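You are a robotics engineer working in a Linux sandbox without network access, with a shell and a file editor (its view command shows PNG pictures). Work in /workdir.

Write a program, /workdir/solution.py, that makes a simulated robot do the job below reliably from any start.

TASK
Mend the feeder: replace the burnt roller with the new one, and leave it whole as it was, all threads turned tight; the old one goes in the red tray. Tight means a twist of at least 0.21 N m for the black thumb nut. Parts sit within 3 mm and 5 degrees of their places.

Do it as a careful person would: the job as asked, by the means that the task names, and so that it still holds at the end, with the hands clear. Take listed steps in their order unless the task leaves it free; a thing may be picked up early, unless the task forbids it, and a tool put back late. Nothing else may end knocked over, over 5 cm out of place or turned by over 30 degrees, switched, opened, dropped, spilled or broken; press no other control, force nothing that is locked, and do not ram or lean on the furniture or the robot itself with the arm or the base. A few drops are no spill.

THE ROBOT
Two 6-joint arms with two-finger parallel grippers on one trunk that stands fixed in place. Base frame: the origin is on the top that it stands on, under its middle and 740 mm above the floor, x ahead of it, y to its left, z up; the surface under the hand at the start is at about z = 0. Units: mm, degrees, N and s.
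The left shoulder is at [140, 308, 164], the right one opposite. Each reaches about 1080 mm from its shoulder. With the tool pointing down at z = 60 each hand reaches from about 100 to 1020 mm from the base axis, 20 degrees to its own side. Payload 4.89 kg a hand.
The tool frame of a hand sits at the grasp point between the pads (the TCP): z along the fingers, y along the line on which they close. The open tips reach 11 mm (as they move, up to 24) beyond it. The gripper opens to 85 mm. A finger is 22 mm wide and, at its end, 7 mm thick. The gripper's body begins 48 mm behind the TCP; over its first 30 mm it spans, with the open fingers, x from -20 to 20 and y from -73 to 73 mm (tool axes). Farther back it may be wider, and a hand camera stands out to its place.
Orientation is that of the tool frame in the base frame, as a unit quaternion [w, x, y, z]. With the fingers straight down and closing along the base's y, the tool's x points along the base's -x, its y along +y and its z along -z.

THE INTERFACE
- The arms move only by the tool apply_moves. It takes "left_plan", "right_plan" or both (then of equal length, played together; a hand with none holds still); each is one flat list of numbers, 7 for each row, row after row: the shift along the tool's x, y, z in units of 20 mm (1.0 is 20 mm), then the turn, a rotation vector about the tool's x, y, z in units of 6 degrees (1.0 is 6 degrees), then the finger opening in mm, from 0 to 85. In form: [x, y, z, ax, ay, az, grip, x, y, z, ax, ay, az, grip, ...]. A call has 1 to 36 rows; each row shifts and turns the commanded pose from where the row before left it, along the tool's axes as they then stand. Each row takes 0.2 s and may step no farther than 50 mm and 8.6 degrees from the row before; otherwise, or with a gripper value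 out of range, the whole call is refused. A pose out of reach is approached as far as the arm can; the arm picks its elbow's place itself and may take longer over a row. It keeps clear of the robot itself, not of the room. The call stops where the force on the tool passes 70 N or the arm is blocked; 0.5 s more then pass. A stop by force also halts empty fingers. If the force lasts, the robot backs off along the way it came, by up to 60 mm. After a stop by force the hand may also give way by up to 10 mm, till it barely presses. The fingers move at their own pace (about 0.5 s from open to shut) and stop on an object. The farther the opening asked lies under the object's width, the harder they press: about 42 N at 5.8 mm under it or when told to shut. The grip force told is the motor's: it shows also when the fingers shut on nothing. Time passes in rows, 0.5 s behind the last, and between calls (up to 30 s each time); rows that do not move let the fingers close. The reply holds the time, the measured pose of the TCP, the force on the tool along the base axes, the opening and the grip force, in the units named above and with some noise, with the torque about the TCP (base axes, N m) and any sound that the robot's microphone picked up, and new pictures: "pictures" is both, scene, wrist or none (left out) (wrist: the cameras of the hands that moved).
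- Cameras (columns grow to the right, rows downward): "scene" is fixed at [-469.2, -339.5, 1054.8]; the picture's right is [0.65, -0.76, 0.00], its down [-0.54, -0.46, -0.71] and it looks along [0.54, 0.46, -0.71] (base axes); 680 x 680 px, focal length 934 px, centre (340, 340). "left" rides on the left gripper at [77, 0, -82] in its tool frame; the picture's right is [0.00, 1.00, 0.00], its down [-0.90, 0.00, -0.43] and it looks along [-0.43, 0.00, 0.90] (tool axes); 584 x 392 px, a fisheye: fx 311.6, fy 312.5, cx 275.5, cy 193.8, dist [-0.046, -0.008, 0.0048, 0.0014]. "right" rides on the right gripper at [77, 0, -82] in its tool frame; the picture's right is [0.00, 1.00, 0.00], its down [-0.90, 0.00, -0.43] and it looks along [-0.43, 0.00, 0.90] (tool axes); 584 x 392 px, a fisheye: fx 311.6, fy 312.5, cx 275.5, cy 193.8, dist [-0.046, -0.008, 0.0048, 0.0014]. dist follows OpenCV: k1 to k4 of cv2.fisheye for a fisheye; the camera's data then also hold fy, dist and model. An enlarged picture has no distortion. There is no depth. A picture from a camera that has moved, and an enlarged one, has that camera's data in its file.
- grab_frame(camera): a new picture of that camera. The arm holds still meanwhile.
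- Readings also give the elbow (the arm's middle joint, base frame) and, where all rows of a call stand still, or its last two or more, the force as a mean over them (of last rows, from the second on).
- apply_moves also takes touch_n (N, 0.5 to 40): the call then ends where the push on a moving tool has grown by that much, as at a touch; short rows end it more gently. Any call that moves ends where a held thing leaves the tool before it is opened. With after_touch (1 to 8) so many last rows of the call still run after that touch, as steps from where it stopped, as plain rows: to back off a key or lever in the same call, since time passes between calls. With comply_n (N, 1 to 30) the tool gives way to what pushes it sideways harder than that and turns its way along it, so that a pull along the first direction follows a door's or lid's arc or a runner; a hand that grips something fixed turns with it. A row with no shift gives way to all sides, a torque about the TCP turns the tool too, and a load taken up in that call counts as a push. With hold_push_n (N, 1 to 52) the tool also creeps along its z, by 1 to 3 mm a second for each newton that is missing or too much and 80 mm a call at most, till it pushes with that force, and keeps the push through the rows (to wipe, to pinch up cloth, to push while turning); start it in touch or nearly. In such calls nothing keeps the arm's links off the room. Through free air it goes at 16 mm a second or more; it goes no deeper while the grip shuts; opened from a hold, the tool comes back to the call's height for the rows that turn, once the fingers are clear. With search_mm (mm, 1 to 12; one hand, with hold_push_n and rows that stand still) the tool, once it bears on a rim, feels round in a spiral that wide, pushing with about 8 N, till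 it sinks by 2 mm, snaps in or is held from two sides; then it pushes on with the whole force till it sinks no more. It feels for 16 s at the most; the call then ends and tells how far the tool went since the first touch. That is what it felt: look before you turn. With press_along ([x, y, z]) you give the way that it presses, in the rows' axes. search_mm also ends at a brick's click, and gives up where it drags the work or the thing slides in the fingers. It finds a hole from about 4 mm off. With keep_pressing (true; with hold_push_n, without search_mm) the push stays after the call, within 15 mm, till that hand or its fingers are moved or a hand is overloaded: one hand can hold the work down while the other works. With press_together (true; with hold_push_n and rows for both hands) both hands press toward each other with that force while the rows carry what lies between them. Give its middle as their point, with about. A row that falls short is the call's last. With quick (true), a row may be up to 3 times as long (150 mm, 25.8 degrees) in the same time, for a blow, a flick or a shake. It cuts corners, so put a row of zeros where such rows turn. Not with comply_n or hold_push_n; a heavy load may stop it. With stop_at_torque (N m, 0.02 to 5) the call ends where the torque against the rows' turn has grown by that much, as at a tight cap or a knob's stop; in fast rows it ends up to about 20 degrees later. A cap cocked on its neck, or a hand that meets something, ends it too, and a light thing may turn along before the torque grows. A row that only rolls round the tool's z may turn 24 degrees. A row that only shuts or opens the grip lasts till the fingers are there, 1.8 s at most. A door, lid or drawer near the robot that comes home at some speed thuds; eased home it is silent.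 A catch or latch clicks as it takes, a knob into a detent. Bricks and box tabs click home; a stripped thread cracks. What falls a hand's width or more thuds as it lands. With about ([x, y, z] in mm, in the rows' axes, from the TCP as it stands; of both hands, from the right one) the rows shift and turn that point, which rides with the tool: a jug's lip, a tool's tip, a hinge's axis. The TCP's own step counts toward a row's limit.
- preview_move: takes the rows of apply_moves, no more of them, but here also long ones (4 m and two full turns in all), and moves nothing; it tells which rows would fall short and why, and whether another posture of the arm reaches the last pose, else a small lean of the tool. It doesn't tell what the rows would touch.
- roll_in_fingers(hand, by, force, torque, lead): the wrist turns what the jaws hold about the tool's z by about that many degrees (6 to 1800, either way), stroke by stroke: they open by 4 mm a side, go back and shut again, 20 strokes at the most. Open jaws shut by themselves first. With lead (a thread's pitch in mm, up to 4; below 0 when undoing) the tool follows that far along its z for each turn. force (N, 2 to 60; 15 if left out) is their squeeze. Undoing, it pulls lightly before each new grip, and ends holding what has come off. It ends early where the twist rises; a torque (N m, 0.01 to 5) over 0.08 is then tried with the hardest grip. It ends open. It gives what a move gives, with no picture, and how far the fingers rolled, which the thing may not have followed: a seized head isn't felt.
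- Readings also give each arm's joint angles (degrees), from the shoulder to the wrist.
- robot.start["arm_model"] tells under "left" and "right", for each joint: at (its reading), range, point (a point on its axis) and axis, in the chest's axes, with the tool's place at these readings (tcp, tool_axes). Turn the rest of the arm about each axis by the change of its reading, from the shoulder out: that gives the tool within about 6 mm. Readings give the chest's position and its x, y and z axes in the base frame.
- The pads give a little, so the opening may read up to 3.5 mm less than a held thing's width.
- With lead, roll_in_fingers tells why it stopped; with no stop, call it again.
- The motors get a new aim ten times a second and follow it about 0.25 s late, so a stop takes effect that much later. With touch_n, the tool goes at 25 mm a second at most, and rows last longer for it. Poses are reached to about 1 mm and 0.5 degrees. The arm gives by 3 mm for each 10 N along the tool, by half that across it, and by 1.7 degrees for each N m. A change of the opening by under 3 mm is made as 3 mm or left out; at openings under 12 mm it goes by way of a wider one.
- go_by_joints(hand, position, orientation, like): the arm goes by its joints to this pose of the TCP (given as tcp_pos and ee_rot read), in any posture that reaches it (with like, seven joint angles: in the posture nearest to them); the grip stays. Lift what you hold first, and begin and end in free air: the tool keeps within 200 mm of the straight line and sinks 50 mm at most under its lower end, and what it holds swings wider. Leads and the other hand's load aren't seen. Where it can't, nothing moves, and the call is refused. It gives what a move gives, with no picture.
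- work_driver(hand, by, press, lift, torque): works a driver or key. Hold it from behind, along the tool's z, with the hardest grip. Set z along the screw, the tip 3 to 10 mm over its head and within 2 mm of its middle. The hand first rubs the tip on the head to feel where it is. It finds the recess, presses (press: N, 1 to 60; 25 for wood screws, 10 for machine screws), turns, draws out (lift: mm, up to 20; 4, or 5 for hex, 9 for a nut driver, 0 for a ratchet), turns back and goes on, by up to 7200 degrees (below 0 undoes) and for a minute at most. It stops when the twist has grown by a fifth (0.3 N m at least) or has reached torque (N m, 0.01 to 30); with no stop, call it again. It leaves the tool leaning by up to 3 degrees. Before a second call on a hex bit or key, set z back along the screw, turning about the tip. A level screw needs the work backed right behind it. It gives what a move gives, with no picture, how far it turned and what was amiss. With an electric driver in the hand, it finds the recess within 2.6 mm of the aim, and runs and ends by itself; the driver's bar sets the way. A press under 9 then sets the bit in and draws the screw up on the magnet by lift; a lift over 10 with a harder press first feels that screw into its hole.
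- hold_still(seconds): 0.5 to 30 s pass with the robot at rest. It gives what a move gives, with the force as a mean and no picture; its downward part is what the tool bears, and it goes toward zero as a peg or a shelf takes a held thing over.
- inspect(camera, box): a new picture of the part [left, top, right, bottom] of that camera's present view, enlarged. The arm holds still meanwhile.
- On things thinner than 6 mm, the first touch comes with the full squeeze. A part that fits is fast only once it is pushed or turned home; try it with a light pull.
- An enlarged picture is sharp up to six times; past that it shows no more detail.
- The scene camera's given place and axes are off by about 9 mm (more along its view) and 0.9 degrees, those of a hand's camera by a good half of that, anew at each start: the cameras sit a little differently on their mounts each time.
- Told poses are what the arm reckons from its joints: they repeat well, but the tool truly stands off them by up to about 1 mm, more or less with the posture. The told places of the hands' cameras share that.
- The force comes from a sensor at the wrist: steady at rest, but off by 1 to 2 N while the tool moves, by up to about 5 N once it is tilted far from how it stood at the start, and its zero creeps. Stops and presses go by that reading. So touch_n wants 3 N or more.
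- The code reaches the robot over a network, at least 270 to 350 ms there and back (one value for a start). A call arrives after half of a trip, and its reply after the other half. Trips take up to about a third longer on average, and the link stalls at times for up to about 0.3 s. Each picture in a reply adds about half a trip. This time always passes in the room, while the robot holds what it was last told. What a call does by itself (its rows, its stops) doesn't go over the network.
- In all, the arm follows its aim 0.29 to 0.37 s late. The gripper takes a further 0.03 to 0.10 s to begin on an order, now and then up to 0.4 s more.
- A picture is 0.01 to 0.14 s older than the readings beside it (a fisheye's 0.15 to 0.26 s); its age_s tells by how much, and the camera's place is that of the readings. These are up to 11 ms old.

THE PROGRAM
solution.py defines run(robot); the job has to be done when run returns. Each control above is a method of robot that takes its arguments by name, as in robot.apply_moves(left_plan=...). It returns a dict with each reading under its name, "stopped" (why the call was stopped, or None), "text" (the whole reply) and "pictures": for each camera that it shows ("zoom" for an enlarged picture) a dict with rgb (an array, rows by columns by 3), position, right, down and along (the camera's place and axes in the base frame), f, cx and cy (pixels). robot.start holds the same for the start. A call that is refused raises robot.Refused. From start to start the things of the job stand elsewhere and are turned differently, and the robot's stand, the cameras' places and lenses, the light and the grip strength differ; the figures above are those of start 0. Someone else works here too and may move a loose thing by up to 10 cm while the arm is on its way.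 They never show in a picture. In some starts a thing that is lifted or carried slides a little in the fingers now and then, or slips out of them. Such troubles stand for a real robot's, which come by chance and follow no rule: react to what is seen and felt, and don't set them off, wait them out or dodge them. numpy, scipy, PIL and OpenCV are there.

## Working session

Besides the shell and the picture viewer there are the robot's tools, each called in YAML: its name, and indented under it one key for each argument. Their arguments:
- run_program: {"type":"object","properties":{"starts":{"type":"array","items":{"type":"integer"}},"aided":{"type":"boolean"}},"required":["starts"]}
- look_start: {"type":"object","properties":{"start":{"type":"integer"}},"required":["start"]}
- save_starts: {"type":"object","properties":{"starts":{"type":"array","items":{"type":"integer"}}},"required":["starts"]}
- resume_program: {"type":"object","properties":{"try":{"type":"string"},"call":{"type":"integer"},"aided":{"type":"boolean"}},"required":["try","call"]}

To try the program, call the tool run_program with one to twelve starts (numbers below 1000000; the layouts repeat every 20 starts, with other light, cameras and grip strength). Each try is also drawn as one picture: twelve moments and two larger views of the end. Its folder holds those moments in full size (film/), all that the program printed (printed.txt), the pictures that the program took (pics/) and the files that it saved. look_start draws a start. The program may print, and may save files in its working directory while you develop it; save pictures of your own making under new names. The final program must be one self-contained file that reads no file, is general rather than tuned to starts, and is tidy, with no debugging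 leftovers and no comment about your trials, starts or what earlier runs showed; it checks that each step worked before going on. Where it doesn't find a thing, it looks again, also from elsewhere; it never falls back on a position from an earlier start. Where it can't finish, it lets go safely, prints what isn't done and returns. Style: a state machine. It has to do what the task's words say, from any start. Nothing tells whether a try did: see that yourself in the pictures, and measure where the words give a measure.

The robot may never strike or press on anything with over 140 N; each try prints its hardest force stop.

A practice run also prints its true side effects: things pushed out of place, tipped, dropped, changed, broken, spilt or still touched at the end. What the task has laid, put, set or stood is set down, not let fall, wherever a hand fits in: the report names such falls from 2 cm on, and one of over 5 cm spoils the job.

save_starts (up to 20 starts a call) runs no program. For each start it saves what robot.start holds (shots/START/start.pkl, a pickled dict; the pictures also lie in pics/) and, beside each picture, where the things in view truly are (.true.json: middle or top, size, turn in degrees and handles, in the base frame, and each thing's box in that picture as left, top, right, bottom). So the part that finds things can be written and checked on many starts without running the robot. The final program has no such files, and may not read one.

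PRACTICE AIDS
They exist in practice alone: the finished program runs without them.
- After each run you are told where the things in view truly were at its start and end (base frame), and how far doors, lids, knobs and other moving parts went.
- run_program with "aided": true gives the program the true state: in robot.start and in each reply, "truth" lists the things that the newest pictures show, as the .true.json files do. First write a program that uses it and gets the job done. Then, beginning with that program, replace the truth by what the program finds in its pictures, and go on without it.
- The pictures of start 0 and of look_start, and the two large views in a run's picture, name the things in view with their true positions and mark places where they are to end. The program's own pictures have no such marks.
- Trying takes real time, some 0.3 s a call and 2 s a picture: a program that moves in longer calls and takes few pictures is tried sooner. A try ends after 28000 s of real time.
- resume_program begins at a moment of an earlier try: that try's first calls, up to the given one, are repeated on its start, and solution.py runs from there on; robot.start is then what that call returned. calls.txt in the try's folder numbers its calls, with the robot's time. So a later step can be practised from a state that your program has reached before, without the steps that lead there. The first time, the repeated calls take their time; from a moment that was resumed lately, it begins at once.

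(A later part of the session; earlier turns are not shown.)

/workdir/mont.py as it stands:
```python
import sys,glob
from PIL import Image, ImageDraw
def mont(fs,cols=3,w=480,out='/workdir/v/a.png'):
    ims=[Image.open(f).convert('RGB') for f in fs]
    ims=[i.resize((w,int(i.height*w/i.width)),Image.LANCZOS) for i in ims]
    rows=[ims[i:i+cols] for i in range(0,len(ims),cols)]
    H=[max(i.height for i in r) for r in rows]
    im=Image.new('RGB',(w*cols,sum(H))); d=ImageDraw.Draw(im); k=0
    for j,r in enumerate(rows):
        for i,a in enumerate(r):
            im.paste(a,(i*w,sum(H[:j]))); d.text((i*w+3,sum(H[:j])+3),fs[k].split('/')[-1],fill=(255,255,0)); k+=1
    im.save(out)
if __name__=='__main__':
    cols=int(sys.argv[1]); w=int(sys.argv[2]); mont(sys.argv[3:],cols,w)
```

View /workdir/v/a.png

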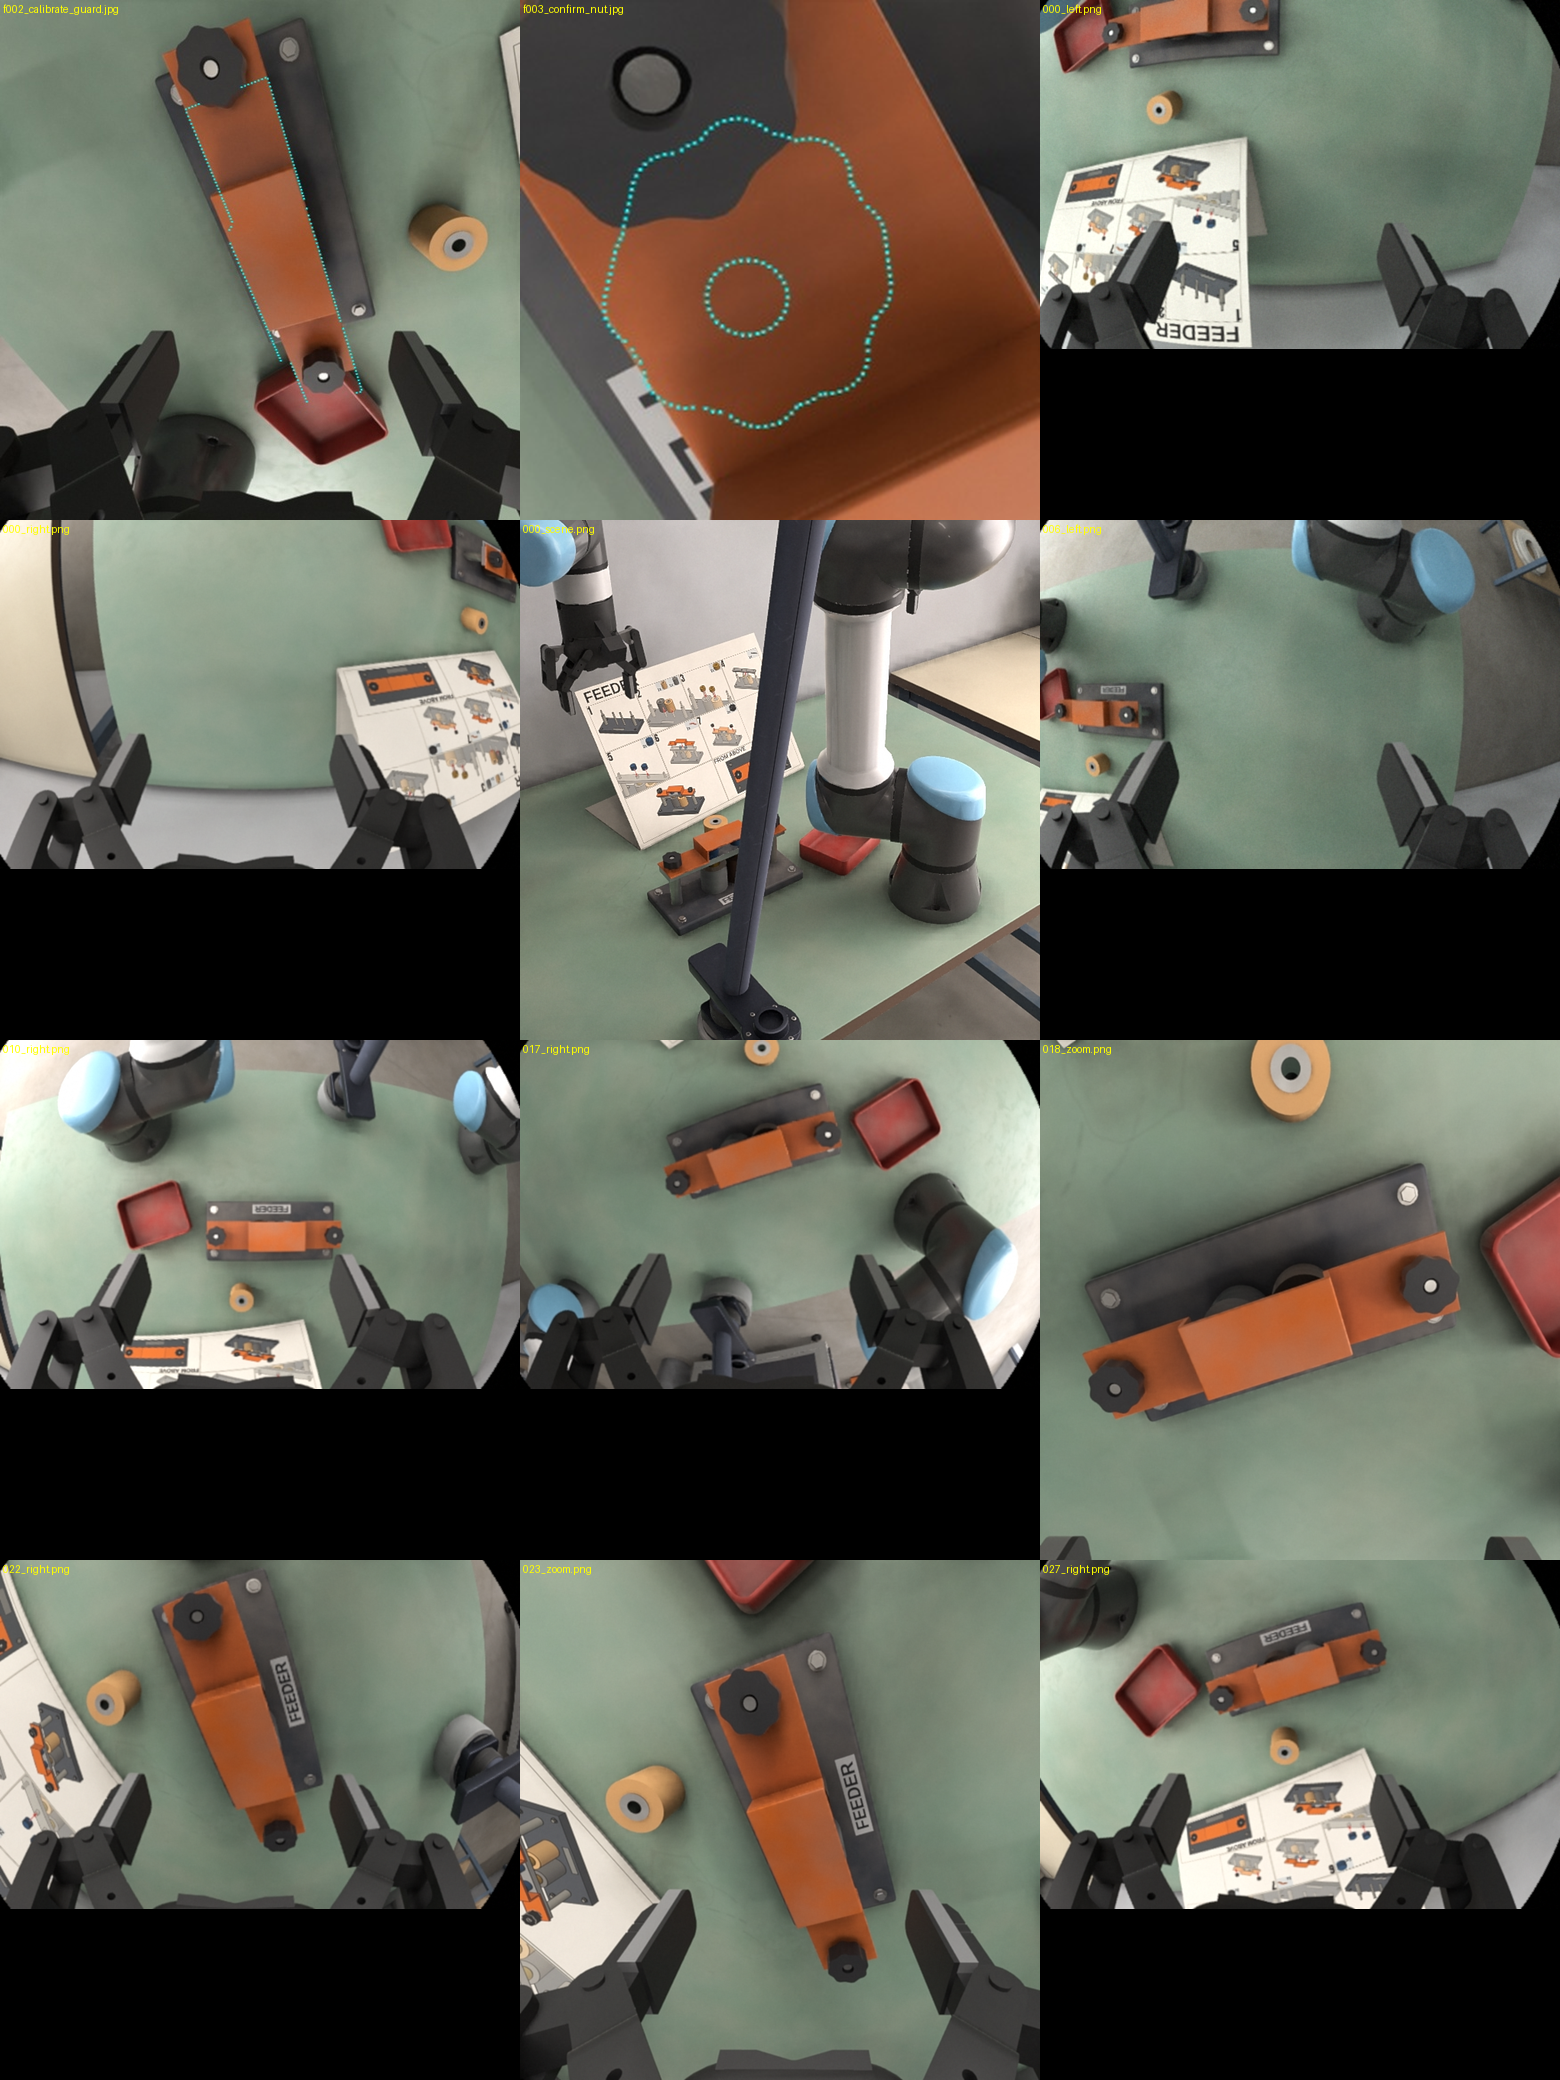

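```bash
cd /workdir && grep -h "FIT f00[12]_calib" runs/015_*/log.txt | cut -c1-170; echo; grep -n ">>>" runs/015_start110/log.txt | head -30
```

```text
   FIT f001_calibrate_guard sup 0.96 step [-3.63, -6.42, 0.0, 0.0, 0.0, -0.0] at [226.8, -198.2, 88.0] -44.4 [([226.0, -198.0, 100.0], -45.0, 0)]
   FIT f002_calibrate_guard sup 0.98 step [0.04, 0.02, 0.0, 0.0, 0.0, 0.04] at [226.8, -198.3, 88.0] -44.4 [([226.0, -198.0, 100.0], -45.0, 0)]
   FIT f001_calibrate_guard sup 0.99 step [3.58, 1.87, 0.0, 0.0, 0.0, -0.13] at [296.6, -268.7, 88.0] -45.7 [([297.0, -269.0, 100.0], -45.0, 0)]
   FIT f002_calibrate_guard sup 0.99 step [0.02, 0.03, 0.0, 0.0, 0.0, 0.01] at [296.6, -268.7, 88.0] -45.7 [([297.0, -269.0, 100.0], -45.0, 0)]
   FIT f001_calibrate_guard sup 0.94 step [-12.39, 2.87, 0.0, 0.0, 0.0, -0.15] at [269.8, 149.4, 88.0] -90.0 [([270.0, 150.0, 100.0], -90.0, 0)]
   FIT f002_calibrate_guard sup 0.97 step [0.15, 0.03, 0.0, 0.0, 0.0, -0.01] at [269.9, 149.3, 88.0] -90.0 [([270.0, 150.0, 100.0], -90.0, 0)]
   FIT f001_calibrate_guard sup 0.68 step [9.71, 2.08, 0.0, 0.0, 0.0, 0.13] at [270.0, -175.5, 88.0] -90.1 [([270.0, -150.0, 100.0], -90.0, 0)]
   FIT f002_calibrate_guard sup 0.66 step [-0.06, 0.03, 0.0, 0.0, 0.0, -0.0] at [270.1, -175.4, 88.0] -90.1 [([270.0, -150.0, 100.0], -90.0, 0)]
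   FIT f001_calibrate_guard sup 0.98 step [5.02, -2.82, 0.0, 0.0, 0.0, 0.11] at [226.2, -197.0, 88.0] -45.0 [([226.0, -198.0, 100.0], -45.0, 0)]
   FIT f002_calibrate_guard sup 0.97 step [-0.06, 0.0, 0.0, 0.0, 0.0, 0.05] at [226.2, -197.0, 88.0] -45.0 [([226.0, -198.0, 100.0], -45.0, 0)]
   FIT f001_calibrate_guard sup 0.99 step [-1.91, -3.42, 0.0, 0.0, 0.0, 0.12] at [297.5, -268.5, 88.0] -45.1 [([297.0, -269.0, 100.0], -45.0, 0)]
   FIT f002_calibrate_guard sup 0.95 step [0.0, 0.05, 0.0, 0.0, 0.0, 0.06] at [297.5, -268.5, 88.0] -45.0 [([297.0, -269.0, 100.0], -45.0, 0)]
   FIT f001_calibrate_guard sup 0.98 step [-3.63, 5.06, 0.0, 0.0, 0.0, 0.18] at [225.6, -199.1, 88.0] -44.3 [([226.0, -198.0, 100.0], -45.0, 0)]
   FIT f002_calibrate_guard sup 0.94 step [0.12, 0.01, 0.0, 0.0, 0.0, 0.12] at [225.7, -199.2, 88.0] -44.2 [([226.0, -198.0, 100.0], -45.0, 0)]
   FIT f001_calibrate_guard sup 0.94 step [11.52, 4.45, 0.0, 0.0, 0.0, 0.1] at [269.6, -50.6, 88.0] -89.9 [([270.0, -50.0, 100.0], -90.0, 0)]
   FIT f002_calibrate_guard sup 0.98 step [0.08, 0.07, 0.0, 0.0, 0.0, 0.0] at [269.6, -50.7, 88.0] -89.9 [([270.0, -50.0, 100.0], -90.0, 0)]
   FIT f001_calibrate_guard sup 0.98 step [3.22, -5.29, 0.0, 0.0, 0.0, 0.5] at [270.8, -150.4, 88.0] -89.6 [([270.0, -150.0, 100.0], -90.0, 0)]
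   FIT f002_calibrate_guard sup 0.97 step [-0.05, 0.03, 0.0, 0.0, 0.0, -0.04] at [270.8, -150.3, 88.0] -89.6 [([270.0, -150.0, 100.0], -90.0, 0)]
   FIT f001_calibrate_guard sup 0.99 step [5.13, -0.36, 0.0, 0.0, 0.0, -0.18] at [297.3, -269.6, 88.0] -44.9 [([297.0, -269.0, 100.0], -45.0, 0)]
   FIT f002_calibrate_guard sup 0.95 step [-0.08, 0.04, 0.0, 0.0, 0.0, 0.01] at [297.2, -269.5, 88.0] -44.9 [([297.0, -269.0, 100.0], -45.0, 0)]
   FIT f001_calibrate_guard sup 0.99 step [3.44, -2.42, 0.0, 0.0, 0.0, 1.03] at [269.5, 49.4, 88.0] -89.7 [([270.0, 50.0, 100.0], -90.0, 0)]
   FIT f002_calibrate_guard sup 1.00 step [0.03, 0.01, 0.0, 0.0, 0.0, 0.08] at [269.5, 49.4, 88.0] -89.7 [([270.0, 50.0, 100.0], -90.0, 0)]
   FIT f001_calibrate_guard sup 0.99 step [1.99, -0.26, 0.0, 0.0, 0.0, -0.09] at [156.4, -127.2, 88.0] -45.5 [([156.0, -127.0, 100.0], -45.0, 0)]
   FIT f002_calibrate_guard sup 0.89 step [0.08, 0.04, 0.0, 0.0, 0.0, 0.09] at [156.5, -127.2, 88.0] -45.4 [([156.0, -127.0, 100.0], -45.0, 0)]

37:>>> The thumb nut is on the table.
64:>>> The thumb nut is on the table.
78:>>> The guard is on the table.
92:>>> The cap is on the table.
106:>>> The cap is on the table.
120:>>> The bridge bar is on the table.
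135:>>> The collar is on the table.
150:>>> The burnt roller is in the red tray.
166:>>> The new roller is on the feeder.
181:>>> The collar is on the feeder.
188:>>> Setback in PICK: the bridge bar is no longer between the fingers.
198:>>> Setback in PICK: the bridge bar is no longer between the fingers.
206:>>> Setback in PICK: the bridge bar is no longer between the fingers.
214:>>> Setback in PICK: the bridge bar is no longer between the fingers.
224:>>> Setback in PICK: the bridge bar is no longer between the fingers.
232:>>> Setback in PICK: the bridge bar is no longer between the fingers.
240:>>> Setback in PICK: the bridge bar is no longer between the fingers.
248:>>> Setback in PICK: the bridge bar is no longer between the fingers.
256:>>> Setback in PICK: the bridge bar is no longer between the fingers.
264:>>> Setback in PICK: the bridge bar is no longer between the fingers.
272:>>> Setback in PICK: the bridge bar is no longer between the fingers.
280:>>> Setback in PICK: the bridge bar is no longer between the fingers.
288:>>> Setback in PICK: the bridge bar is no longer between the fingers.
294:>>> Not done: the bridge bar on the feeder.
295:>>> Not done: the cap on the feeder.
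296:>>> Not done: the cap on the feeder.
297:>>> Not done: the guard on the feeder.
298:>>> Not done: the thumb nut on the feeder.
299:>>> Not done: the thumb nut on the feeder.
```

```bash
cd /workdir && for r in runs/015_*; do echo == $r; grep "FIT" $r/log.txt | awk '{n=$2; sub(/^f[0-9]+_/,"",n); s[n]=s[n]" "$4} END{for(k in s) print k, s[k]}' | sort | cut -c1-150; done | head -150
```

```text
== runs/015_start101
calibrate_guard  0.96 0.98
confirm_bar  0.96 1.00 0.99
confirm_cap  0.97 0.97 0.99 0.96 0.98 0.97
confirm_collar  0.99 0.97 0.97
confirm_guard  0.99 0.99 0.98 0.23 0.99 0.81
confirm_nut  0.97 0.96 0.98 0.94 0.94 0.96 0.96 0.94
confirm_roller  0.98 0.98 1.00 0.99
confirm_tray  0.74 0.76
has_slid_bar  0.93
has_slid_cap  1.00 0.98
has_slid_collar  1.00
has_slid_guard  0.94
has_slid_nut  0.98 1.00
has_slid_roller  0.99
pick_bar  0.89
pick_cap  0.94 0.95
pick_collar  0.99
pick_guard  0.10 0.88
pick_nut  0.91 0.95
pick_roller  0.99
== runs/015_start102
calibrate_guard  0.99 0.99
confirm_bar  0.99 1.00 0.99 1.00
confirm_cap  0.94 0.91 0.95 0.95 0.93 0.89
confirm_collar  0.97 0.93 0.90
confirm_guard  0.95 0.99 0.98 0.99 0.99 0.94
confirm_nut  0.96 0.96 0.96 1.00 0.96 0.94 0.91
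confirm_roller  0.88 0.97 0.99 0.98
confirm_tray  0.67
has_slid_bar  0.94
has_slid_cap  1.00 0.96
has_slid_collar  1.00
has_slid_guard  0.92 0.94
has_slid_nut  1.00 0.99
has_slid_roller  1.00
pick_bar  0.94 0.94
pick_cap  0.85 0.88
pick_collar  0.96
pick_guard  0.94 0.93
pick_nut  0.99 0.92
pick_roller  0.99
== runs/015_start103
calibrate_guard  0.94 0.97
confirm_bar  0.95 0.91 0.90
confirm_cap  0.94 0.92 0.93 0.95 0.94 0.92
confirm_collar  0.94 0.92 0.92
confirm_guard  0.94 0.93 0.91 0.99
confirm_nut  0.98 1.00 0.98 0.93 0.93 0.92 0.93 0.98
confirm_roller  0.89 0.93 1.00 1.00
confirm_tray  0.60 0.60
has_slid_bar  0.90
has_slid_cap  1.00 1.00
has_slid_collar  1.00
has_slid_guard  0.97
has_slid_nut  1.00 1.00
has_slid_roller  0.96
pick_bar  0.87
pick_cap  0.93 0.94
pick_collar  0.98
pick_guard  0.84
pick_nut  0.85 0.83
pick_roller  0.72
== runs/015_start104
calibrate_guard  0.68 0.66
confirm_nut  0.09 0.09 0.09 0.11 0.09 0.10 0.11 0.10 0.08 0.10 0.09 0.09 0.09
== runs/015_start106
calibrate_guard  0.98 0.97
confirm_bar  0.96 0.93 0.92
confirm_cap  0.96 0.98 0.97 0.94 0.96 0.97
confirm_collar  0.97 0.92 0.91
confirm_guard  0.94 0.91 0.91 0.94
confirm_nut  0.98 0.97 0.96 0.98 0.99 0.94 0.96 0.96
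confirm_roller  0.98 0.99 1.00 0.99
confirm_tray  0.83 0.77
has_slid_bar  0.90
has_slid_cap  1.00 1.00
has_slid_collar  1.00
has_slid_guard  0.95
has_slid_nut  1.00 1.00
has_slid_roller  1.00
pick_bar  0.89
pick_cap  0.94 0.94
pick_collar  0.96
pick_guard  0.83
pick_nut  0.97 0.97
pick_roller  0.70
== runs/015_start107
calibrate_guard  0.99 0.95
confirm_bar  0.97 1.00 0.97
confirm_cap  0.89 0.96 0.89 0.89 0.91 0.96
confirm_collar  0.95 0.94 0.94
confirm_guard  0.94 0.90 0.93 0.90 0.96 0.73
confirm_nut  0.97 0.93 0.97 0.94 0.95 0.94 0.93 0.96
confirm_roller  0.88 1.00 0.99 0.90
confirm_tray  0.75
has_slid_bar  0.96
has_slid_cap  0.98 0.81
has_slid_collar  0.98
has_slid_guard  0.93 0.94
has_slid_nut  0.98 0.99
has_slid_roller  0.97
pick_bar  0.84
pick_cap  0.88 0.91
pick_collar  0.94
pick_guard  0.76 0.84
pick_nut  0.95 0.93
pick_roller  0.98
== runs/015_start109
calibrate_guard  0.98 0.94
confirm_bar  0.97 0.91 0.91
confirm_cap  0.90 0.95 0.85 0.98 0.97 0.89
confirm_collar  0.97 0.92 0.94
confirm_guard  0.94 0.90 0.90 0.94
confirm_nut  0.96 0.94 0.95 0.95 0.97 0.93 0.96 0.96
confirm_roller  0.99 0.99 0.97 0.94 0.97 0.99 0.99 0.98
confirm_tray  0.58 0.51
has_slid_bar  0.95
has_slid_cap  0.98 0.97
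has_slid_collar  0.98
has_slid_guard  0.94
has_slid_nut  1.00 1.00
has_slid_roller  0.99
pick_bar  0.92
pick_cap  0.86 0.94
pick_collar  0.99
pick_guard  0.90
pick_nut  0.91 0.87
pick_roller  0.47 0.60 0.59
== runs/015_start110
calibrate_guard  0.94 0.98
confirm_bar  0.98 1.00 1.00 0.56 0.53 0.52 0.53 0.51 0.53 0.52 0.53 0.51 0.51 0.54 0.52 0.52 0.53
confirm_cap  0.99 0.98 0.97 1.00
confirm_collar  0.98 0.94 0.94
confirm_guard  0.99 0.99
confirm_nut  0.98 0.96 0.93 0.97
confirm_roller  0.95 0.95 1.00
confirm_tray  0.59
has_slid_collar  1.00
has_slid_roller  1.00
pick_bar  0.16 0.45 0.45 0.46 0.44 0.45 0.44 0.44 0.47 0.44 0.45 0.45 0.44
pick_collar  0.99
pick_roller  0.99
== runs/015_start111
calibrate_guard  0.98 0.97
confirm_bar  0.98 0.98 0.99
confirm_cap  0.94 0.98 1.00 0.96 0.97 1.00
confirm_collar  0.98 0.93 0.93
confirm_guard  0.97 0.99 0.98 0.99
confirm_nut  0.98 0.91 0.96 0.92 1.00 0.91 0.91 0.98 0.96 0.94
```

```bash
cd /workdir && sed -n 181,200p runs/015_start110/log.txt | cut -c1-260; ls runs/015_start110/*bar*.jpg | head -12; ls runs/015_start109/*pick_roller*jpg runs/015_start109/*tray*.jpg
```

```text
>>> The collar is on the feeder.
218 t542 reach_for<pick r1 [269.8, -73.1, 182.5] y-89.8 l0.3 F [0.12, -0.27, -0.33] T [0.03, 0.0, -0.02] g 50.4 0.0  
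220 t546 reach_for<pick r12 [99.6, 120.8, 115.7] y-60.1 l0.1 F [0.8, -1.0, 0.4] T [0.16, 0.1, -0.03] g 50.4 0.1  
   FIT f026_confirm_bar sup 1.00 step [-0.03, 0.24, 0.0, 0.0, 0.0, -0.01] at [99.5, 120.9, 0.0] -60.0 [([100.0, 122.0, 5.0], -60.0, 0)]
222 t548 go_down_on<pick r1 [100.0, 120.9, 101.2] y-60.3 l0.2 F [0.2, -0.6, 1.0] T [0.1, 0.05, 0.0] g 50.4 0.0  
223 t553 go_down_on<pick r16 [99.8, 121.0, 26.2] y-60.3 l0.2 F [0.0, -0.2, 0.6] T [0.0, 0.01, -0.01] g 50.4 0.1 {'touch_n': 8} 
   FIT f027_pick_bar sup 0.16 step [-1.25, -0.14, 0.0, 0.0, 0.0, 0.84] at [98.8, 121.9, 0.0] -59.1 [([68.0, 162.0, 5.0], -60.0, 0)]
>>> Setback in PICK: the bridge bar is no longer between the fingers.
225 t561 recover r32 [99.5, 120.8, 179.6] y-60.3 l0.2 F [0.5, -0.7, -0.1] T [0.09, 0.07, -0.02] g 50.4 0.0 {'touch_n': 30} right hand out of reach, approached as far as the arm can: row 32 (row 32: the arm would meet the other arm; short by 5.0 mm and 0.0 degr
226 t562 reach_for<pick r1 [99.4, 120.7, 179.5] y-60.3 l0.2 F [0.58, -0.54, -0.29] T [0.12, 0.07, -0.02] g 50.4 0.1  
228 t565 reach_for<pick r5 [99.7, 121.3, 110.3] y-60.1 l0.2 F [0.4, -0.3, 1.2] T [0.05, 0.06, -0.01] g 50.4 0.0  
   FIT f028_confirm_bar sup 0.56 step [4.15, -7.8, 0.0, 0.0, 0.0, -0.36] at [94.8, 113.4, 0.0] -60.3 [([68.0, 162.0, 5.0], -60.0, 0)]
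231 t568 reach_for<pick r3 [95.0, 113.2, 113.4] y-60.2 l0.2 F [1.6, -0.2, 0.2] T [0.01, 0.22, -0.01] g 50.4 0.1  
   FIT f029_confirm_bar sup 0.53 step [4.72, -0.1, 0.0, 0.0, 0.0, -0.03] at [97.1, 109.3, 0.0] -60.4 [([68.0, 162.0, 5.0], -60.0, 0)]
233 t570 go_down_on<pick r1 [97.1, 109.7, 99.3] y-60.1 l0.2 F [0.6, 0.1, 1.0] T [-0.01, 0.09, 0.02] g 50.4 0.1  
234 t574 go_down_on<pick r16 [96.8, 109.6, 24.1] y-60.1 l0.2 F [0.9, -0.4, 0.7] T [0.04, 0.13, 0.01] g 50.4 0.0 {'touch_n': 8} 
   FIT f030_pick_bar sup 0.45 step [-0.37, -0.05, 0.0, 0.0, 0.0, -0.0] at [96.9, 109.6, 0.0] -60.4 [([68.0, 162.0, 5.0], -60.0, 0)]
>>> Setback in PICK: the bridge bar is no longer between the fingers.
236 t582 recover r32 [97.3, 109.3, 183.3] y-60.1 l0.2 F [0.7, -0.4, 0.3] T [0.04, 0.09, -0.04] g 50.4 0.1 {'touch_n': 30} 
237 t584 reach_for<pick r1 [97.5, 109.4, 183.2] y-60.2 l0.2 F [0.9, -0.63, 0.26] T [0.05, 0.12, -0.03] g 50.4 0.0  
runs/015_start110/f013_confirm_bar.jpg
runs/015_start110/f014_confirm_bar.jpg
runs/015_start110/f026_confirm_bar.jpg
runs/015_start110/f027_pick_bar.jpg
runs/015_start110/f028_confirm_bar.jpg
runs/015_start110/f029_confirm_bar.jpg
runs/015_start110/f030_pick_bar.jpg
runs/015_start110/f031_confirm_bar.jpg
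runs/015_start110/f032_pick_bar.jpg
runs/015_start110/f033_confirm_bar.jpg
runs/015_start110/f034_pick_bar.jpg
runs/015_start110/f035_confirm_bar.jpg
runs/015_start109/f019_confirm_tray.jpg
runs/015_start109/f020_confirm_tray.jpg
runs/015_start109/f023_pick_roller.jpg
runs/015_start109/f025_pick_roller.jpg
runs/015_start109/f028_pick_roller.jpg
```

```bash
cd /workdir && R=runs/015_start110; Q=runs/015_start109; python3 mont.py 4 400 $R/f026*.jpg $R/f027*.jpg $R/f028*.jpg $R/f029*.jpg $R/f030*.jpg $Q/f019*.jpg $Q/f020*.jpg $Q/f023*.jpg $Q/f025*.jpg $Q/f028*.jpg runs/015_start103/*pick_roller.jpg runs/015_start107/$(cd runs/015_start107; ls *confirm_guard.jpg | tail -1)
```

```text
(no output)
```

View /workdir/v/a.png

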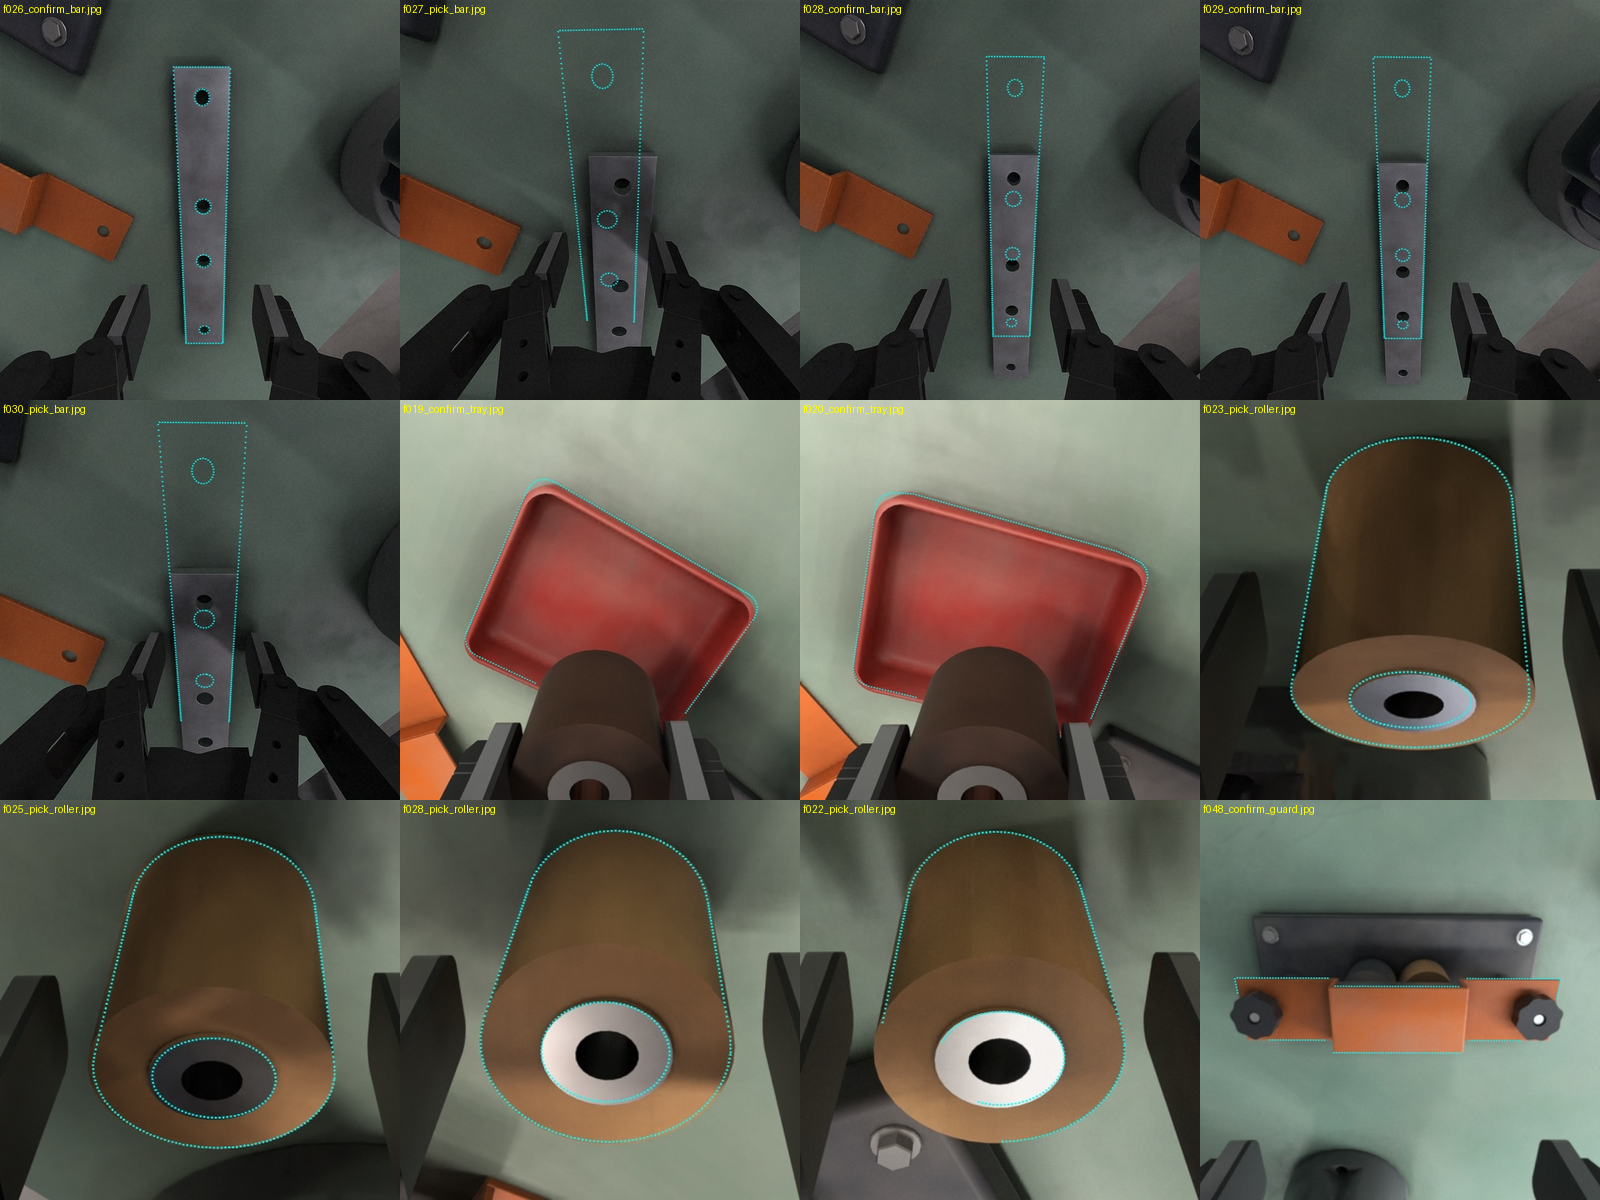

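```bash
cd /workdir && for s in 109 118; do grep -n -B7 -A2 "does not look seated" runs/015_start$s/log.txt | cut -c1-230; done; echo; for r in runs/015_*; do echo -n "$r: "; grep -c snap $r/log.txt | tr '\n' ' '; grep -B1 "leave<tighten" $r/log.txt | grep turn_tight | sed 's/.* T \[\([^]]*\)\].*/\1/' | awk -F, '{printf "%s ", $3}'; echo -n " max: "; grep -E "tighten" $r/log.txt | sed 's/.* T \[\([^]]*\)\].*/\1/' | awk -F, '{if($3>m)m=$3} END{print m}'; done
```

```text
254-299 t675 mount r13 [241.5, -213.8, 155.0] y-44.0 l0.0 F [-0.1, 0.9, 0.0] T [-0.12, -0.02, 0.02] g 21.9 34.9  
255-   FIT f038_has_slid_cap sup 0.98 step [0.36, -1.0, 0.51, 0.07, 0.05, 0.0] at [241.1, -214.8, 129.6] -44.0 [([242.0, -214.0, 136.0], -45.0, 0)]
256-301 t677 thread_on<mount r6 [242.1, -214.3, 127.1] y-44.5 l0.0 F [-0.5, 0.4, 0.7] T [-0.05, -0.07, 0.02] g 21.9 34.7 {'touch_n': 8} 
257-302 t680 thread_on<mount r9 [242.2, -214.1, 115.5] y-44.5 l0.0 F [0.2, 0.3, 1.9] T [-0.01, 0.03, 0.02] g 21.9 35.1 {'touch_n': 5} stopped in row 8 (right hand): touch
258-303 t684 press r22 [242.1, -214.0, 111.9] y-44.5 l0.0 F [0.5, -0.1, 1.7] T [0.0, 0.05, 0.03] g 21.9 34.6 {'touch_n': 33} heard: snap / stopped in row 15 (right hand): touch
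259-304 t685 leave<press r1 [242.1, -214.0, 111.9] y-44.5 l0.0 F [0.07, 0.06, 0.88] T [0.0, 0.05, 0.01] g 38.1 0.1  
260-305 t688 leave<press r6 [242.0, -213.9, 201.6] y-44.5 l0.1 F [0.1, -0.1, 0.4] T [0.02, 0.01, 0.0] g 38.1 0.1  
261:>>> The cap does not look seated.
262->>> The cap is on the feeder.
263-307 t689 reach_for<pick r1 [242.0, -213.9, 201.8] y-44.5 l0.0 F [-0.16, -0.01, 0.3] T [0.02, -0.01, 0.01] g 38.1 0.1  
--
271-317 t706 mount r9 [210.5, -182.2, 155.8] y-44.3 l0.1 F [0.3, 1.0, 0.2] T [-0.12, 0.04, 0.02] g 21.6 35.3  
272-   FIT f041_has_slid_cap sup 0.97 step [0.31, -1.14, 0.2, 0.09, 0.26, 0.0] at [209.9, -183.2, 129.9] -44.3 [([211.0, -182.0, 137.0], -60.0, 0), ([242.0, -214.0, 95.0], -46.0, 0)]
273-319 t708 thread_on<mount r6 [210.6, -182.2, 127.2] y-44.3 l0.1 F [0.1, 0.4, 0.0] T [-0.05, 0.01, 0.02] g 21.6 34.8 {'touch_n': 8} 
274-320 t711 thread_on<mount r9 [210.5, -182.0, 115.5] y-44.3 l0.1 F [-0.1, 0.6, 1.0] T [-0.05, 0.02, 0.03] g 21.6 34.1 {'touch_n': 5} stopped in row 9 (right hand): touch
275-321 t715 press r22 [210.3, -182.2, 111.8] y-44.2 l0.1 F [0.3, -0.1, 1.1] T [-0.01, 0.07, 0.06] g 21.6 34.8 {'touch_n': 33} heard: snap / stopped in row 16 (right hand): touch
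276-322 t716 leave<press r1 [210.3, -182.2, 111.8] y-44.3 l0.1 F [0.2, 0.03, 0.66] T [-0.02, 0.03, 0.03] g 38.3 0.1  
277-323 t719 leave<press r6 [210.2, -182.3, 202.1] y-44.3 l0.1 F [0.0, 0.4, 0.4] T [-0.04, 0.01, 0.01] g 38.3 0.1  
278:>>> The cap does not look seated.
279->>> The cap is on the feeder.
280-325 t721 reach_for<pick r1 [210.3, -182.2, 202.0] y-44.3 l0.1 F [0.01, 0.33, 0.31] T [-0.03, -0.02, 0.01] g 60.5 0.1  
359-421 t936 mount r17 [171.2, -142.5, 156.7] y-45.2 l0.1 F [-0.2, -0.3, -0.2] T [0.04, -0.07, 0.0] g 21.6 39.5  
360-   FIT f060_has_slid_cap sup 0.98 step [0.55, 0.54, 0.17, -0.04, -1.19, 0.0] at [172.2, -142.7, 130.5] -45.2 [([172.0, -143.0, 138.0], -29.0, 0)]
361-423 t938 thread_on<mount r6 [171.2, -142.4, 127.7] y-45.2 l0.1 F [-0.3, -0.2, 0.4] T [0.03, -0.08, 0.01] g 21.6 40.2 {'touch_n': 8} 
362-424 t941 thread_on<mount r9 [171.3, -142.3, 115.6] y-45.2 l0.1 F [-0.3, -0.5, 1.5] T [0.02, 0.01, 0.01] g 21.6 40.0 {'touch_n': 5} stopped in row 9 (right hand): touch
363-425 t945 press r22 [171.0, -142.8, 111.9] y-45.2 l0.1 F [-0.2, -0.3, 1.7] T [0.04, 0.01, 0.0] g 21.6 40.1 {'touch_n': 33} heard: snap / stopped in row 16 (right hand): touch
364-426 t947 leave<press r1 [171.0, -142.8, 111.9] y-45.2 l0.1 F [0.03, -0.17, 0.65] T [0.02, 0.01, 0.02] g 38.4 0.0  
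365-427 t949 leave<press r6 [171.1, -143.5, 201.9] y-45.2 l0.1 F [-0.2, -0.4, 0.0] T [0.06, -0.06, -0.02] g 38.4 0.1  
366:>>> The cap does not look seated.
367->>> The cap is on the feeder.
368-429 t951 reach_for<pick r1 [171.2, -143.4, 201.8] y-45.2 l0.1 F [-0.13, -0.41, -0.07] T [0.04, -0.04, -0.01] g 38.4 0.1  

runs/015_start101: 2  0.33  0.31  max:  0.33
runs/015_start102: 2  0.35  0.34  max:  0.35
runs/015_start103: 2  0.33  0.27  max:  0.33
runs/015_start104: 0  max: 
runs/015_start106: 2  0.35  0.34  max:  0.35
runs/015_start107: 2  0.38  0.38  max:  0.38
runs/015_start109: 2  0.35  0.38  max:  0.38
runs/015_start110: 0  max: 
runs/015_start111: 2  0.36  0.38  max:  0.38
runs/015_start114: 2  0.39  0.35  max:  0.39
runs/015_start116: 2  0.34  0.31  max:  0.34
runs/015_start118: 2  0.34  0.35  max:  0.35
```

```bash
cd /workdir && grep -h -o -E "(sound|heard|hear)[^/]*" runs/015_*/log.txt | sed 's/[0-9.]\+/N/g' | sort | uniq -c | sort -rn | head -20; grep -h "stop\|out of reach" runs/015_*/log.txt | sed 's/.*g [0-9.]* [0-9.]* //; s/[0-9.]\+/N/g' | cut -c1-150 | sort | uniq -c | sort -rn | head -20
```

```text
     22 heard: pop
     20 heard: snap 
      2 heard: thud 
    194 {'touch_n': N} stopped in row N (right hand): touch
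    152 {'stop_at_torque': N} 
     33 {'touch_n': N} stopped in row N (left hand): touch
     16 {'touch_n': N} heard: snap / stopped in row N (right hand): touch
     16 {'stop_at_torque': N} stopped in row N (right hand): the torque grew by the amount asked; the commanded pose is now the measured one
      4 {'touch_n': N} heard: snap / stopped in row N (left hand): touch
      4 {'stop_at_torque': N} stopped in row N (left hand): the torque grew by the amount asked; the commanded pose is now the measured one
      3 {'touch_n': N} stopped in row N (right hand): the held thing left the tool; the commanded pose is now the measured one
      2  heard: thud / stopped in row N (right hand): the held thing left the tool; the commanded pose is now the measured one
      1 {'touch_n': N} right hand out of reach, approached as far as the arm can: row N (row N: the arm would meet the robot's body; short by N mm and N degre
      1 {'touch_n': N} right hand out of reach, approached as far as the arm can: row N (row N: the arm would meet the other arm; short by N mm and N degrees)
      1  stopped in row N (right hand): the held thing left the tool; the commanded pose is now the measured one
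```

```bash
cd /workdir && for s in 102 106 109 118; do echo == $s; grep -n -B2 -A9 "held thing left" runs/015_start$s/log.txt | cut -c1-215 | sed 's/ T \[[^]]*\]//; s/stopped in row/row/'; done
```

```text
== 102
29-45 t125 unscrew r18 [231.9, -204.1, 127.7] y0.2 l0.3 F [0.25, -0.01, -0.14] g 29.3 44.2  
30-46 t128 take_up<unscrew r8 [231.6, -204.1, 156.6] y0.2 l0.3 F [0.1, -0.2, 0.3] g 29.3 44.8 {'touch_n': 40} 
31:48 t131 park r10 [399.9, -200.4, 117.9] y-15.6 l0.2 F [0.2, 0.1, 0.6] g 0.0 36.4  heard: thud / row 10 (right hand): the held thing left the tool; the commanded pose is now the mea
32->>> Setback in PARK: the thumb nut slipped out of the fingers.
33-49 t135 recover r14 [399.8, -200.5, 184.8] y-15.6 l0.3 F [0.1, 0.3, 0.0] g 0.0 36.0 {'touch_n': 30} 
34-50 t137 locate r1 [399.9, -200.5, 184.8] y-15.6 l0.3 F [0.12, 0.03, -0.04] g 85.3 0.1  
35-52 t140 search<locate r7 [407.9, -208.5, 318.8] y-45.1 l10.0 F [0.1, 0.0, -0.1] g 85.3 0.1  
36->>> Found the thumb nut on the table.
37->>> The thumb nut is on the table.
38-55 t151 go_above_nut<unscrew r36 [368.0, -323.4, 219.1] y44.0 l0.9 F [0.2, 0.4, 0.5] g 85.3 0.0  
39-56 t153 go_above_nut<unscrew r5 [360.7, -335.3, 208.5] y13.1 l0.2 F [0.5, 0.2, 0.3] g 85.3 0.0  
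40-   FIT f004_confirm_nut sup 0.96 step [0.54, 0.95, 0.0, 0.0, 0.0, 22.32] at [361.9, -334.3, 91.0] -23.4 [([362.0, -334.0, 100.0], -45.0, 0)]
--
193-229 t559 close_on<pick r1 [460.4, -520.2, 26.3] y14.3 l0.1 F [0.47, 0.15, 1.3] g 34.0 44.8  
194-230 t561 take_up<pick r6 [459.9, -519.9, 86.0] y14.3 l0.1 F [0.8, 0.2, -1.6] g 34.0 44.9  
195:232 t564 mount r20 [444.5, -451.2, 151.4] y38.5 l0.3 F [0.7, 0.1, 0.3] g 0.0 31.8  heard: thud / row 7 (right hand): the held thing left the tool; the commanded pose is now the me
196->>> Setback in MOUNT: the bridge bar slipped out of the fingers.
197-233 t567 recover r7 [444.6, -451.1, 185.3] y38.5 l0.1 F [0.6, 0.0, 0.1] g 0.0 32.0 {'touch_n': 30} 
198-234 t568 locate r1 [444.6, -451.1, 185.2] y38.5 l0.1 F [0.64, 0.17, 0.07] g 85.3 0.0  
199-236 t571 search<locate r7 [453.1, -442.7, 319.1] y45.0 l9.9 F [0.9, -0.3, -0.3] g 85.3 0.1  
200->>> Found the bridge bar on the table.
201-238 t574 reach_for<pick r1 [453.1, -442.6, 318.9] y45.0 l9.9 F [0.79, -0.28, -0.17] g 50.4 0.1  
202-240 t577 reach_for<pick r10 [461.9, -496.8, 116.1] y28.8 l0.3 F [0.6, 0.5, 0.6] g 50.4 0.1  
203-   FIT f027_confirm_bar sup 1.00 step [0.62, -0.23, 0.0, 0.0, 0.0, -0.2] at [462.1, -496.5, 0.0] 28.3 [([462.0, -496.0, 5.0], -151.0, 0)]
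204-242 t580 go_down_on<pick r2 [462.1, -497.0, 100.7] y28.2 l0.4 F [0.7, 0.2, 0.8] g 50.4 0.0  
== 106
48-66 t172 grip_anew<unscrew r19 [291.6, -262.6, 119.6] y50.9 l0.4 F [1.02, -0.89, 0.35] g 29.2 32.6  
49-67 t176 unscrew r16 [291.6, -263.1, 120.7] y-39.0 l0.2 F [2.85, -3.64, -3.01] g 29.2 33.2  
50:68 t179 take_up<unscrew r9 [291.4, -262.7, 152.3] y-39.2 l0.2 F [0.1, 0.4, 0.0] g 0.0 26.9 {'touch_n': 40} row 8 (right hand): the held thing left the tool; the commanded pose is
51->>> Setback in UNSCREW: the thumb nut slipped out of the fingers.
52-69 t181 recover r7 [291.3, -262.8, 184.9] y-39.3 l0.1 F [0.4, 0.2, -1.0] g 0.0 26.3 {'touch_n': 30} 
53-70 t183 locate r1 [291.2, -262.8, 184.7] y-39.3 l0.2 F [0.24, 0.2, -1.07] g 85.2 0.1  
54->>> Found the thumb nut on the feeder.
55-73 t193 go_above_nut<unscrew r36 [291.6, -262.5, 205.9] y51.3 l0.1 F [0.1, 0.3, -0.2] g 85.2 0.0  
56-74 t195 go_above_nut<unscrew r4 [291.4, -262.5, 207.6] y28.1 l0.1 F [-0.1, -0.3, -0.4] g 85.2 0.1  
57-   FIT f006_confirm_nut sup 0.98 step [0.41, 0.5, 0.0, 0.0, 0.0, 0.64] at [291.7, -262.2, 93.9] -30.5 [([291.0, -263.0, 102.0], 126.0, 0)]
58-76 t197 go_down_on<unscrew r4 [291.7, -262.8, 195.9] y59.5 l0.1 F [0.5, -0.4, 0.4] g 38.4 0.1  
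59-77 t201 go_down_on<unscrew r15 [292.0, -262.6, 121.2] y59.3 l0.3 F [0.2, -0.6, 0.5] g 38.4 0.2 {'touch_n': 8} 
--
72-90 t262 take_up<unscrew r7 [291.5, -262.1, 157.5] y-16.8 l0.3 F [0.5, 0.0, 0.4] g 29.2 32.9 {'touch_n': 40} 
73-92 t265 park r11 [260.2, -60.3, 117.2] y14.9 l0.1 F [0.8, -0.1, 1.0] g 28.9 32.6  
74:94 t268 set_down<park r20 [260.2, -60.2, 77.7] y14.9 l0.2 F [0.6, -0.2, 0.6] g 0.0 27.0 {'touch_n': 6} row 9 (right hand): the held thing left the tool; the commanded pose is now t
75->>> Setback in PARK: the thumb nut slipped out of the fingers.
76-95 t274 recover r22 [260.5, -60.4, 185.4] y14.9 l0.2 F [0.6, -0.3, 0.2] g 0.0 26.7 {'touch_n': 30} 
77-96 t276 locate r1 [260.5, -60.3, 185.2] y14.9 l0.2 F [0.61, -0.48, 0.04] g 84.8 0.2  
78-98 t279 search<locate r7 [272.4, -60.6, 319.0] y-0.1 l10.1 F [0.7, 0.0, -1.0] g 84.8 0.0  
79->>> Found the thumb nut on the table.
80->>> The thumb nut is on the table.
81-100 t282 reach_for<pick r1 [272.2, -60.6, 318.9] y-0.1 l10.1 F [0.78, -0.03, -0.84] g 60.1 0.1  
82-102 t285 reach_for<pick r9 [226.6, -196.6, 207.5] y-45.1 l0.1 F [0.1, 0.1, 0.8] g 60.1 0.1  
83-   FIT f007_confirm_guard sup 0.94 step [0.58, -0.4, 0.0, 0.0, 0.0, -0.0] at [226.3, -197.7, 88.0] -45.0 [([226.0, -198.0, 100.0], -45.0, 0)]
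== 109
147-179 t432 go_down_on<pick r15 [241.8, -214.9, 65.9] y-44.0 l0.2 F [0.4, 0.6, 0.1] g 58.9 0.1 {'touch_n': 8} 
148-180 t434 close_on<pick r1 [242.0, -214.6, 66.4] y-44.0 l0.3 F [2.56, 1.19, 0.86] g 42.9 34.6  
149:181 t438 take_up<pick r29 [241.3, -214.5, 133.5] y-44.0 l0.2 F [-0.5, 0.5, 0.0] g 0.0 28.2 {'touch_n': 40} row 18 (right hand): the held thing left the tool; the commanded pose i
150->>> Setback in PICK: the burnt roller slipped out of the fingers.
151-182 t442 recover r11 [240.9, -214.6, 184.6] y-44.0 l0.3 F [-0.6, 1.0, 0.4] g 0.0 28.2 {'touch_n': 30} 
152-183 t443 locate r1 [241.0, -214.5, 184.5] y-44.0 l0.3 F [-0.6, 0.8, 0.34] g 85.3 0.0  
153-185 t445 sits_on_pins<locate r3 [241.1, -214.6, 166.2] y-44.0 l0.3 F [0.0, 0.7, 0.6] g 85.3 0.1  
154->>> Found the burnt roller on the feeder.
155-187 t447 reach_for<pick r1 [241.1, -214.6, 166.3] y-44.0 l0.3 F [-0.16, 0.32, 0.9] g 59.1 0.0  
156-189 t449 reach_for<pick r3 [241.4, -215.5, 156.7] y-44.0 l0.3 F [-0.3, 0.3, 0.5] g 59.1 0.1  
157-   FIT f018_confirm_roller sup 0.99 step [-0.05, 0.04, 0.0, 0.0, 0.0, -0.0] at [241.9, -215.2, 19.0] -44.0 [([210.0, -182.0, 42.0], -45.0, 0), ([242.0, -214.0, 42.0], -44.0, 0)]
158-191 t451 go_down_on<pick r1 [242.4, -215.3, 142.5] y-43.9 l0.2 F [0.4, 0.2, 0.9] g 59.1 0.1  
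== 118
161-   FIT f020_pick_roller sup 0.87 step [-0.68, 0.09, 0.0, 0.0, 0.0, -0.0] at [480.9, -359.0, 0.0] -120.4 [([480.0, -360.0, 24.0], -105.0, 0)]
162-196 t494 close_on<pick r1 [477.7, -365.0, 47.2] y-120.5 l15.1 F [-0.2, 0.05, -0.26] g 41.5 39.6  
163:197 t496 take_up<pick r6 [472.1, -373.2, 105.8] y-120.5 l15.2 F [0.1, 0.5, -0.9] g 7.2 4.3  row 6 (right hand): the held thing left the tool; the commanded pose is now the measur
164->>> Setback in PICK: the burnt roller slipped out of the fingers.
165-198 t501 recover r16 [463.7, -386.7, 182.9] y-120.5 l15.0 F [0.4, -0.1, -0.5] g 0.0 32.0 {'touch_n': 30} 
166-199 t502 locate r1 [463.7, -386.7, 182.7] y-120.5 l15.0 F [0.32, 0.13, -0.59] g 85.2 0.1  
167-201 t506 search<locate r8 [476.0, -349.9, 318.0] y-90.0 l15.0 F [-0.2, -1.6, 0.2] g 85.2 0.1  
168->>> Found the burnt roller on the table.
169-203 t508 reach_for<pick r1 [475.9, -349.9, 318.1] y-90.0 l15.0 F [-0.32, -1.3, 0.37] g 59.2 0.0  
170-205 t512 reach_for<pick r9 [471.0, -385.8, 134.5] y-104.9 l15.1 F [0.1, 0.6, -0.1] g 59.2 0.0  
171-   FIT f021_confirm_roller sup 1.00 step [0.81, -1.2, 0.0, 0.0, 0.0, 0.0] at [476.4, -363.2, 0.0] -104.8 [([476.0, -364.0, 24.0], -104.0, 0)]
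172-207 t514 go_down_on<pick r1 [471.4, -382.8, 121.2] y-104.9 l15.1 F [0.1, 0.1, -0.5] g 59.2 0.1  
```

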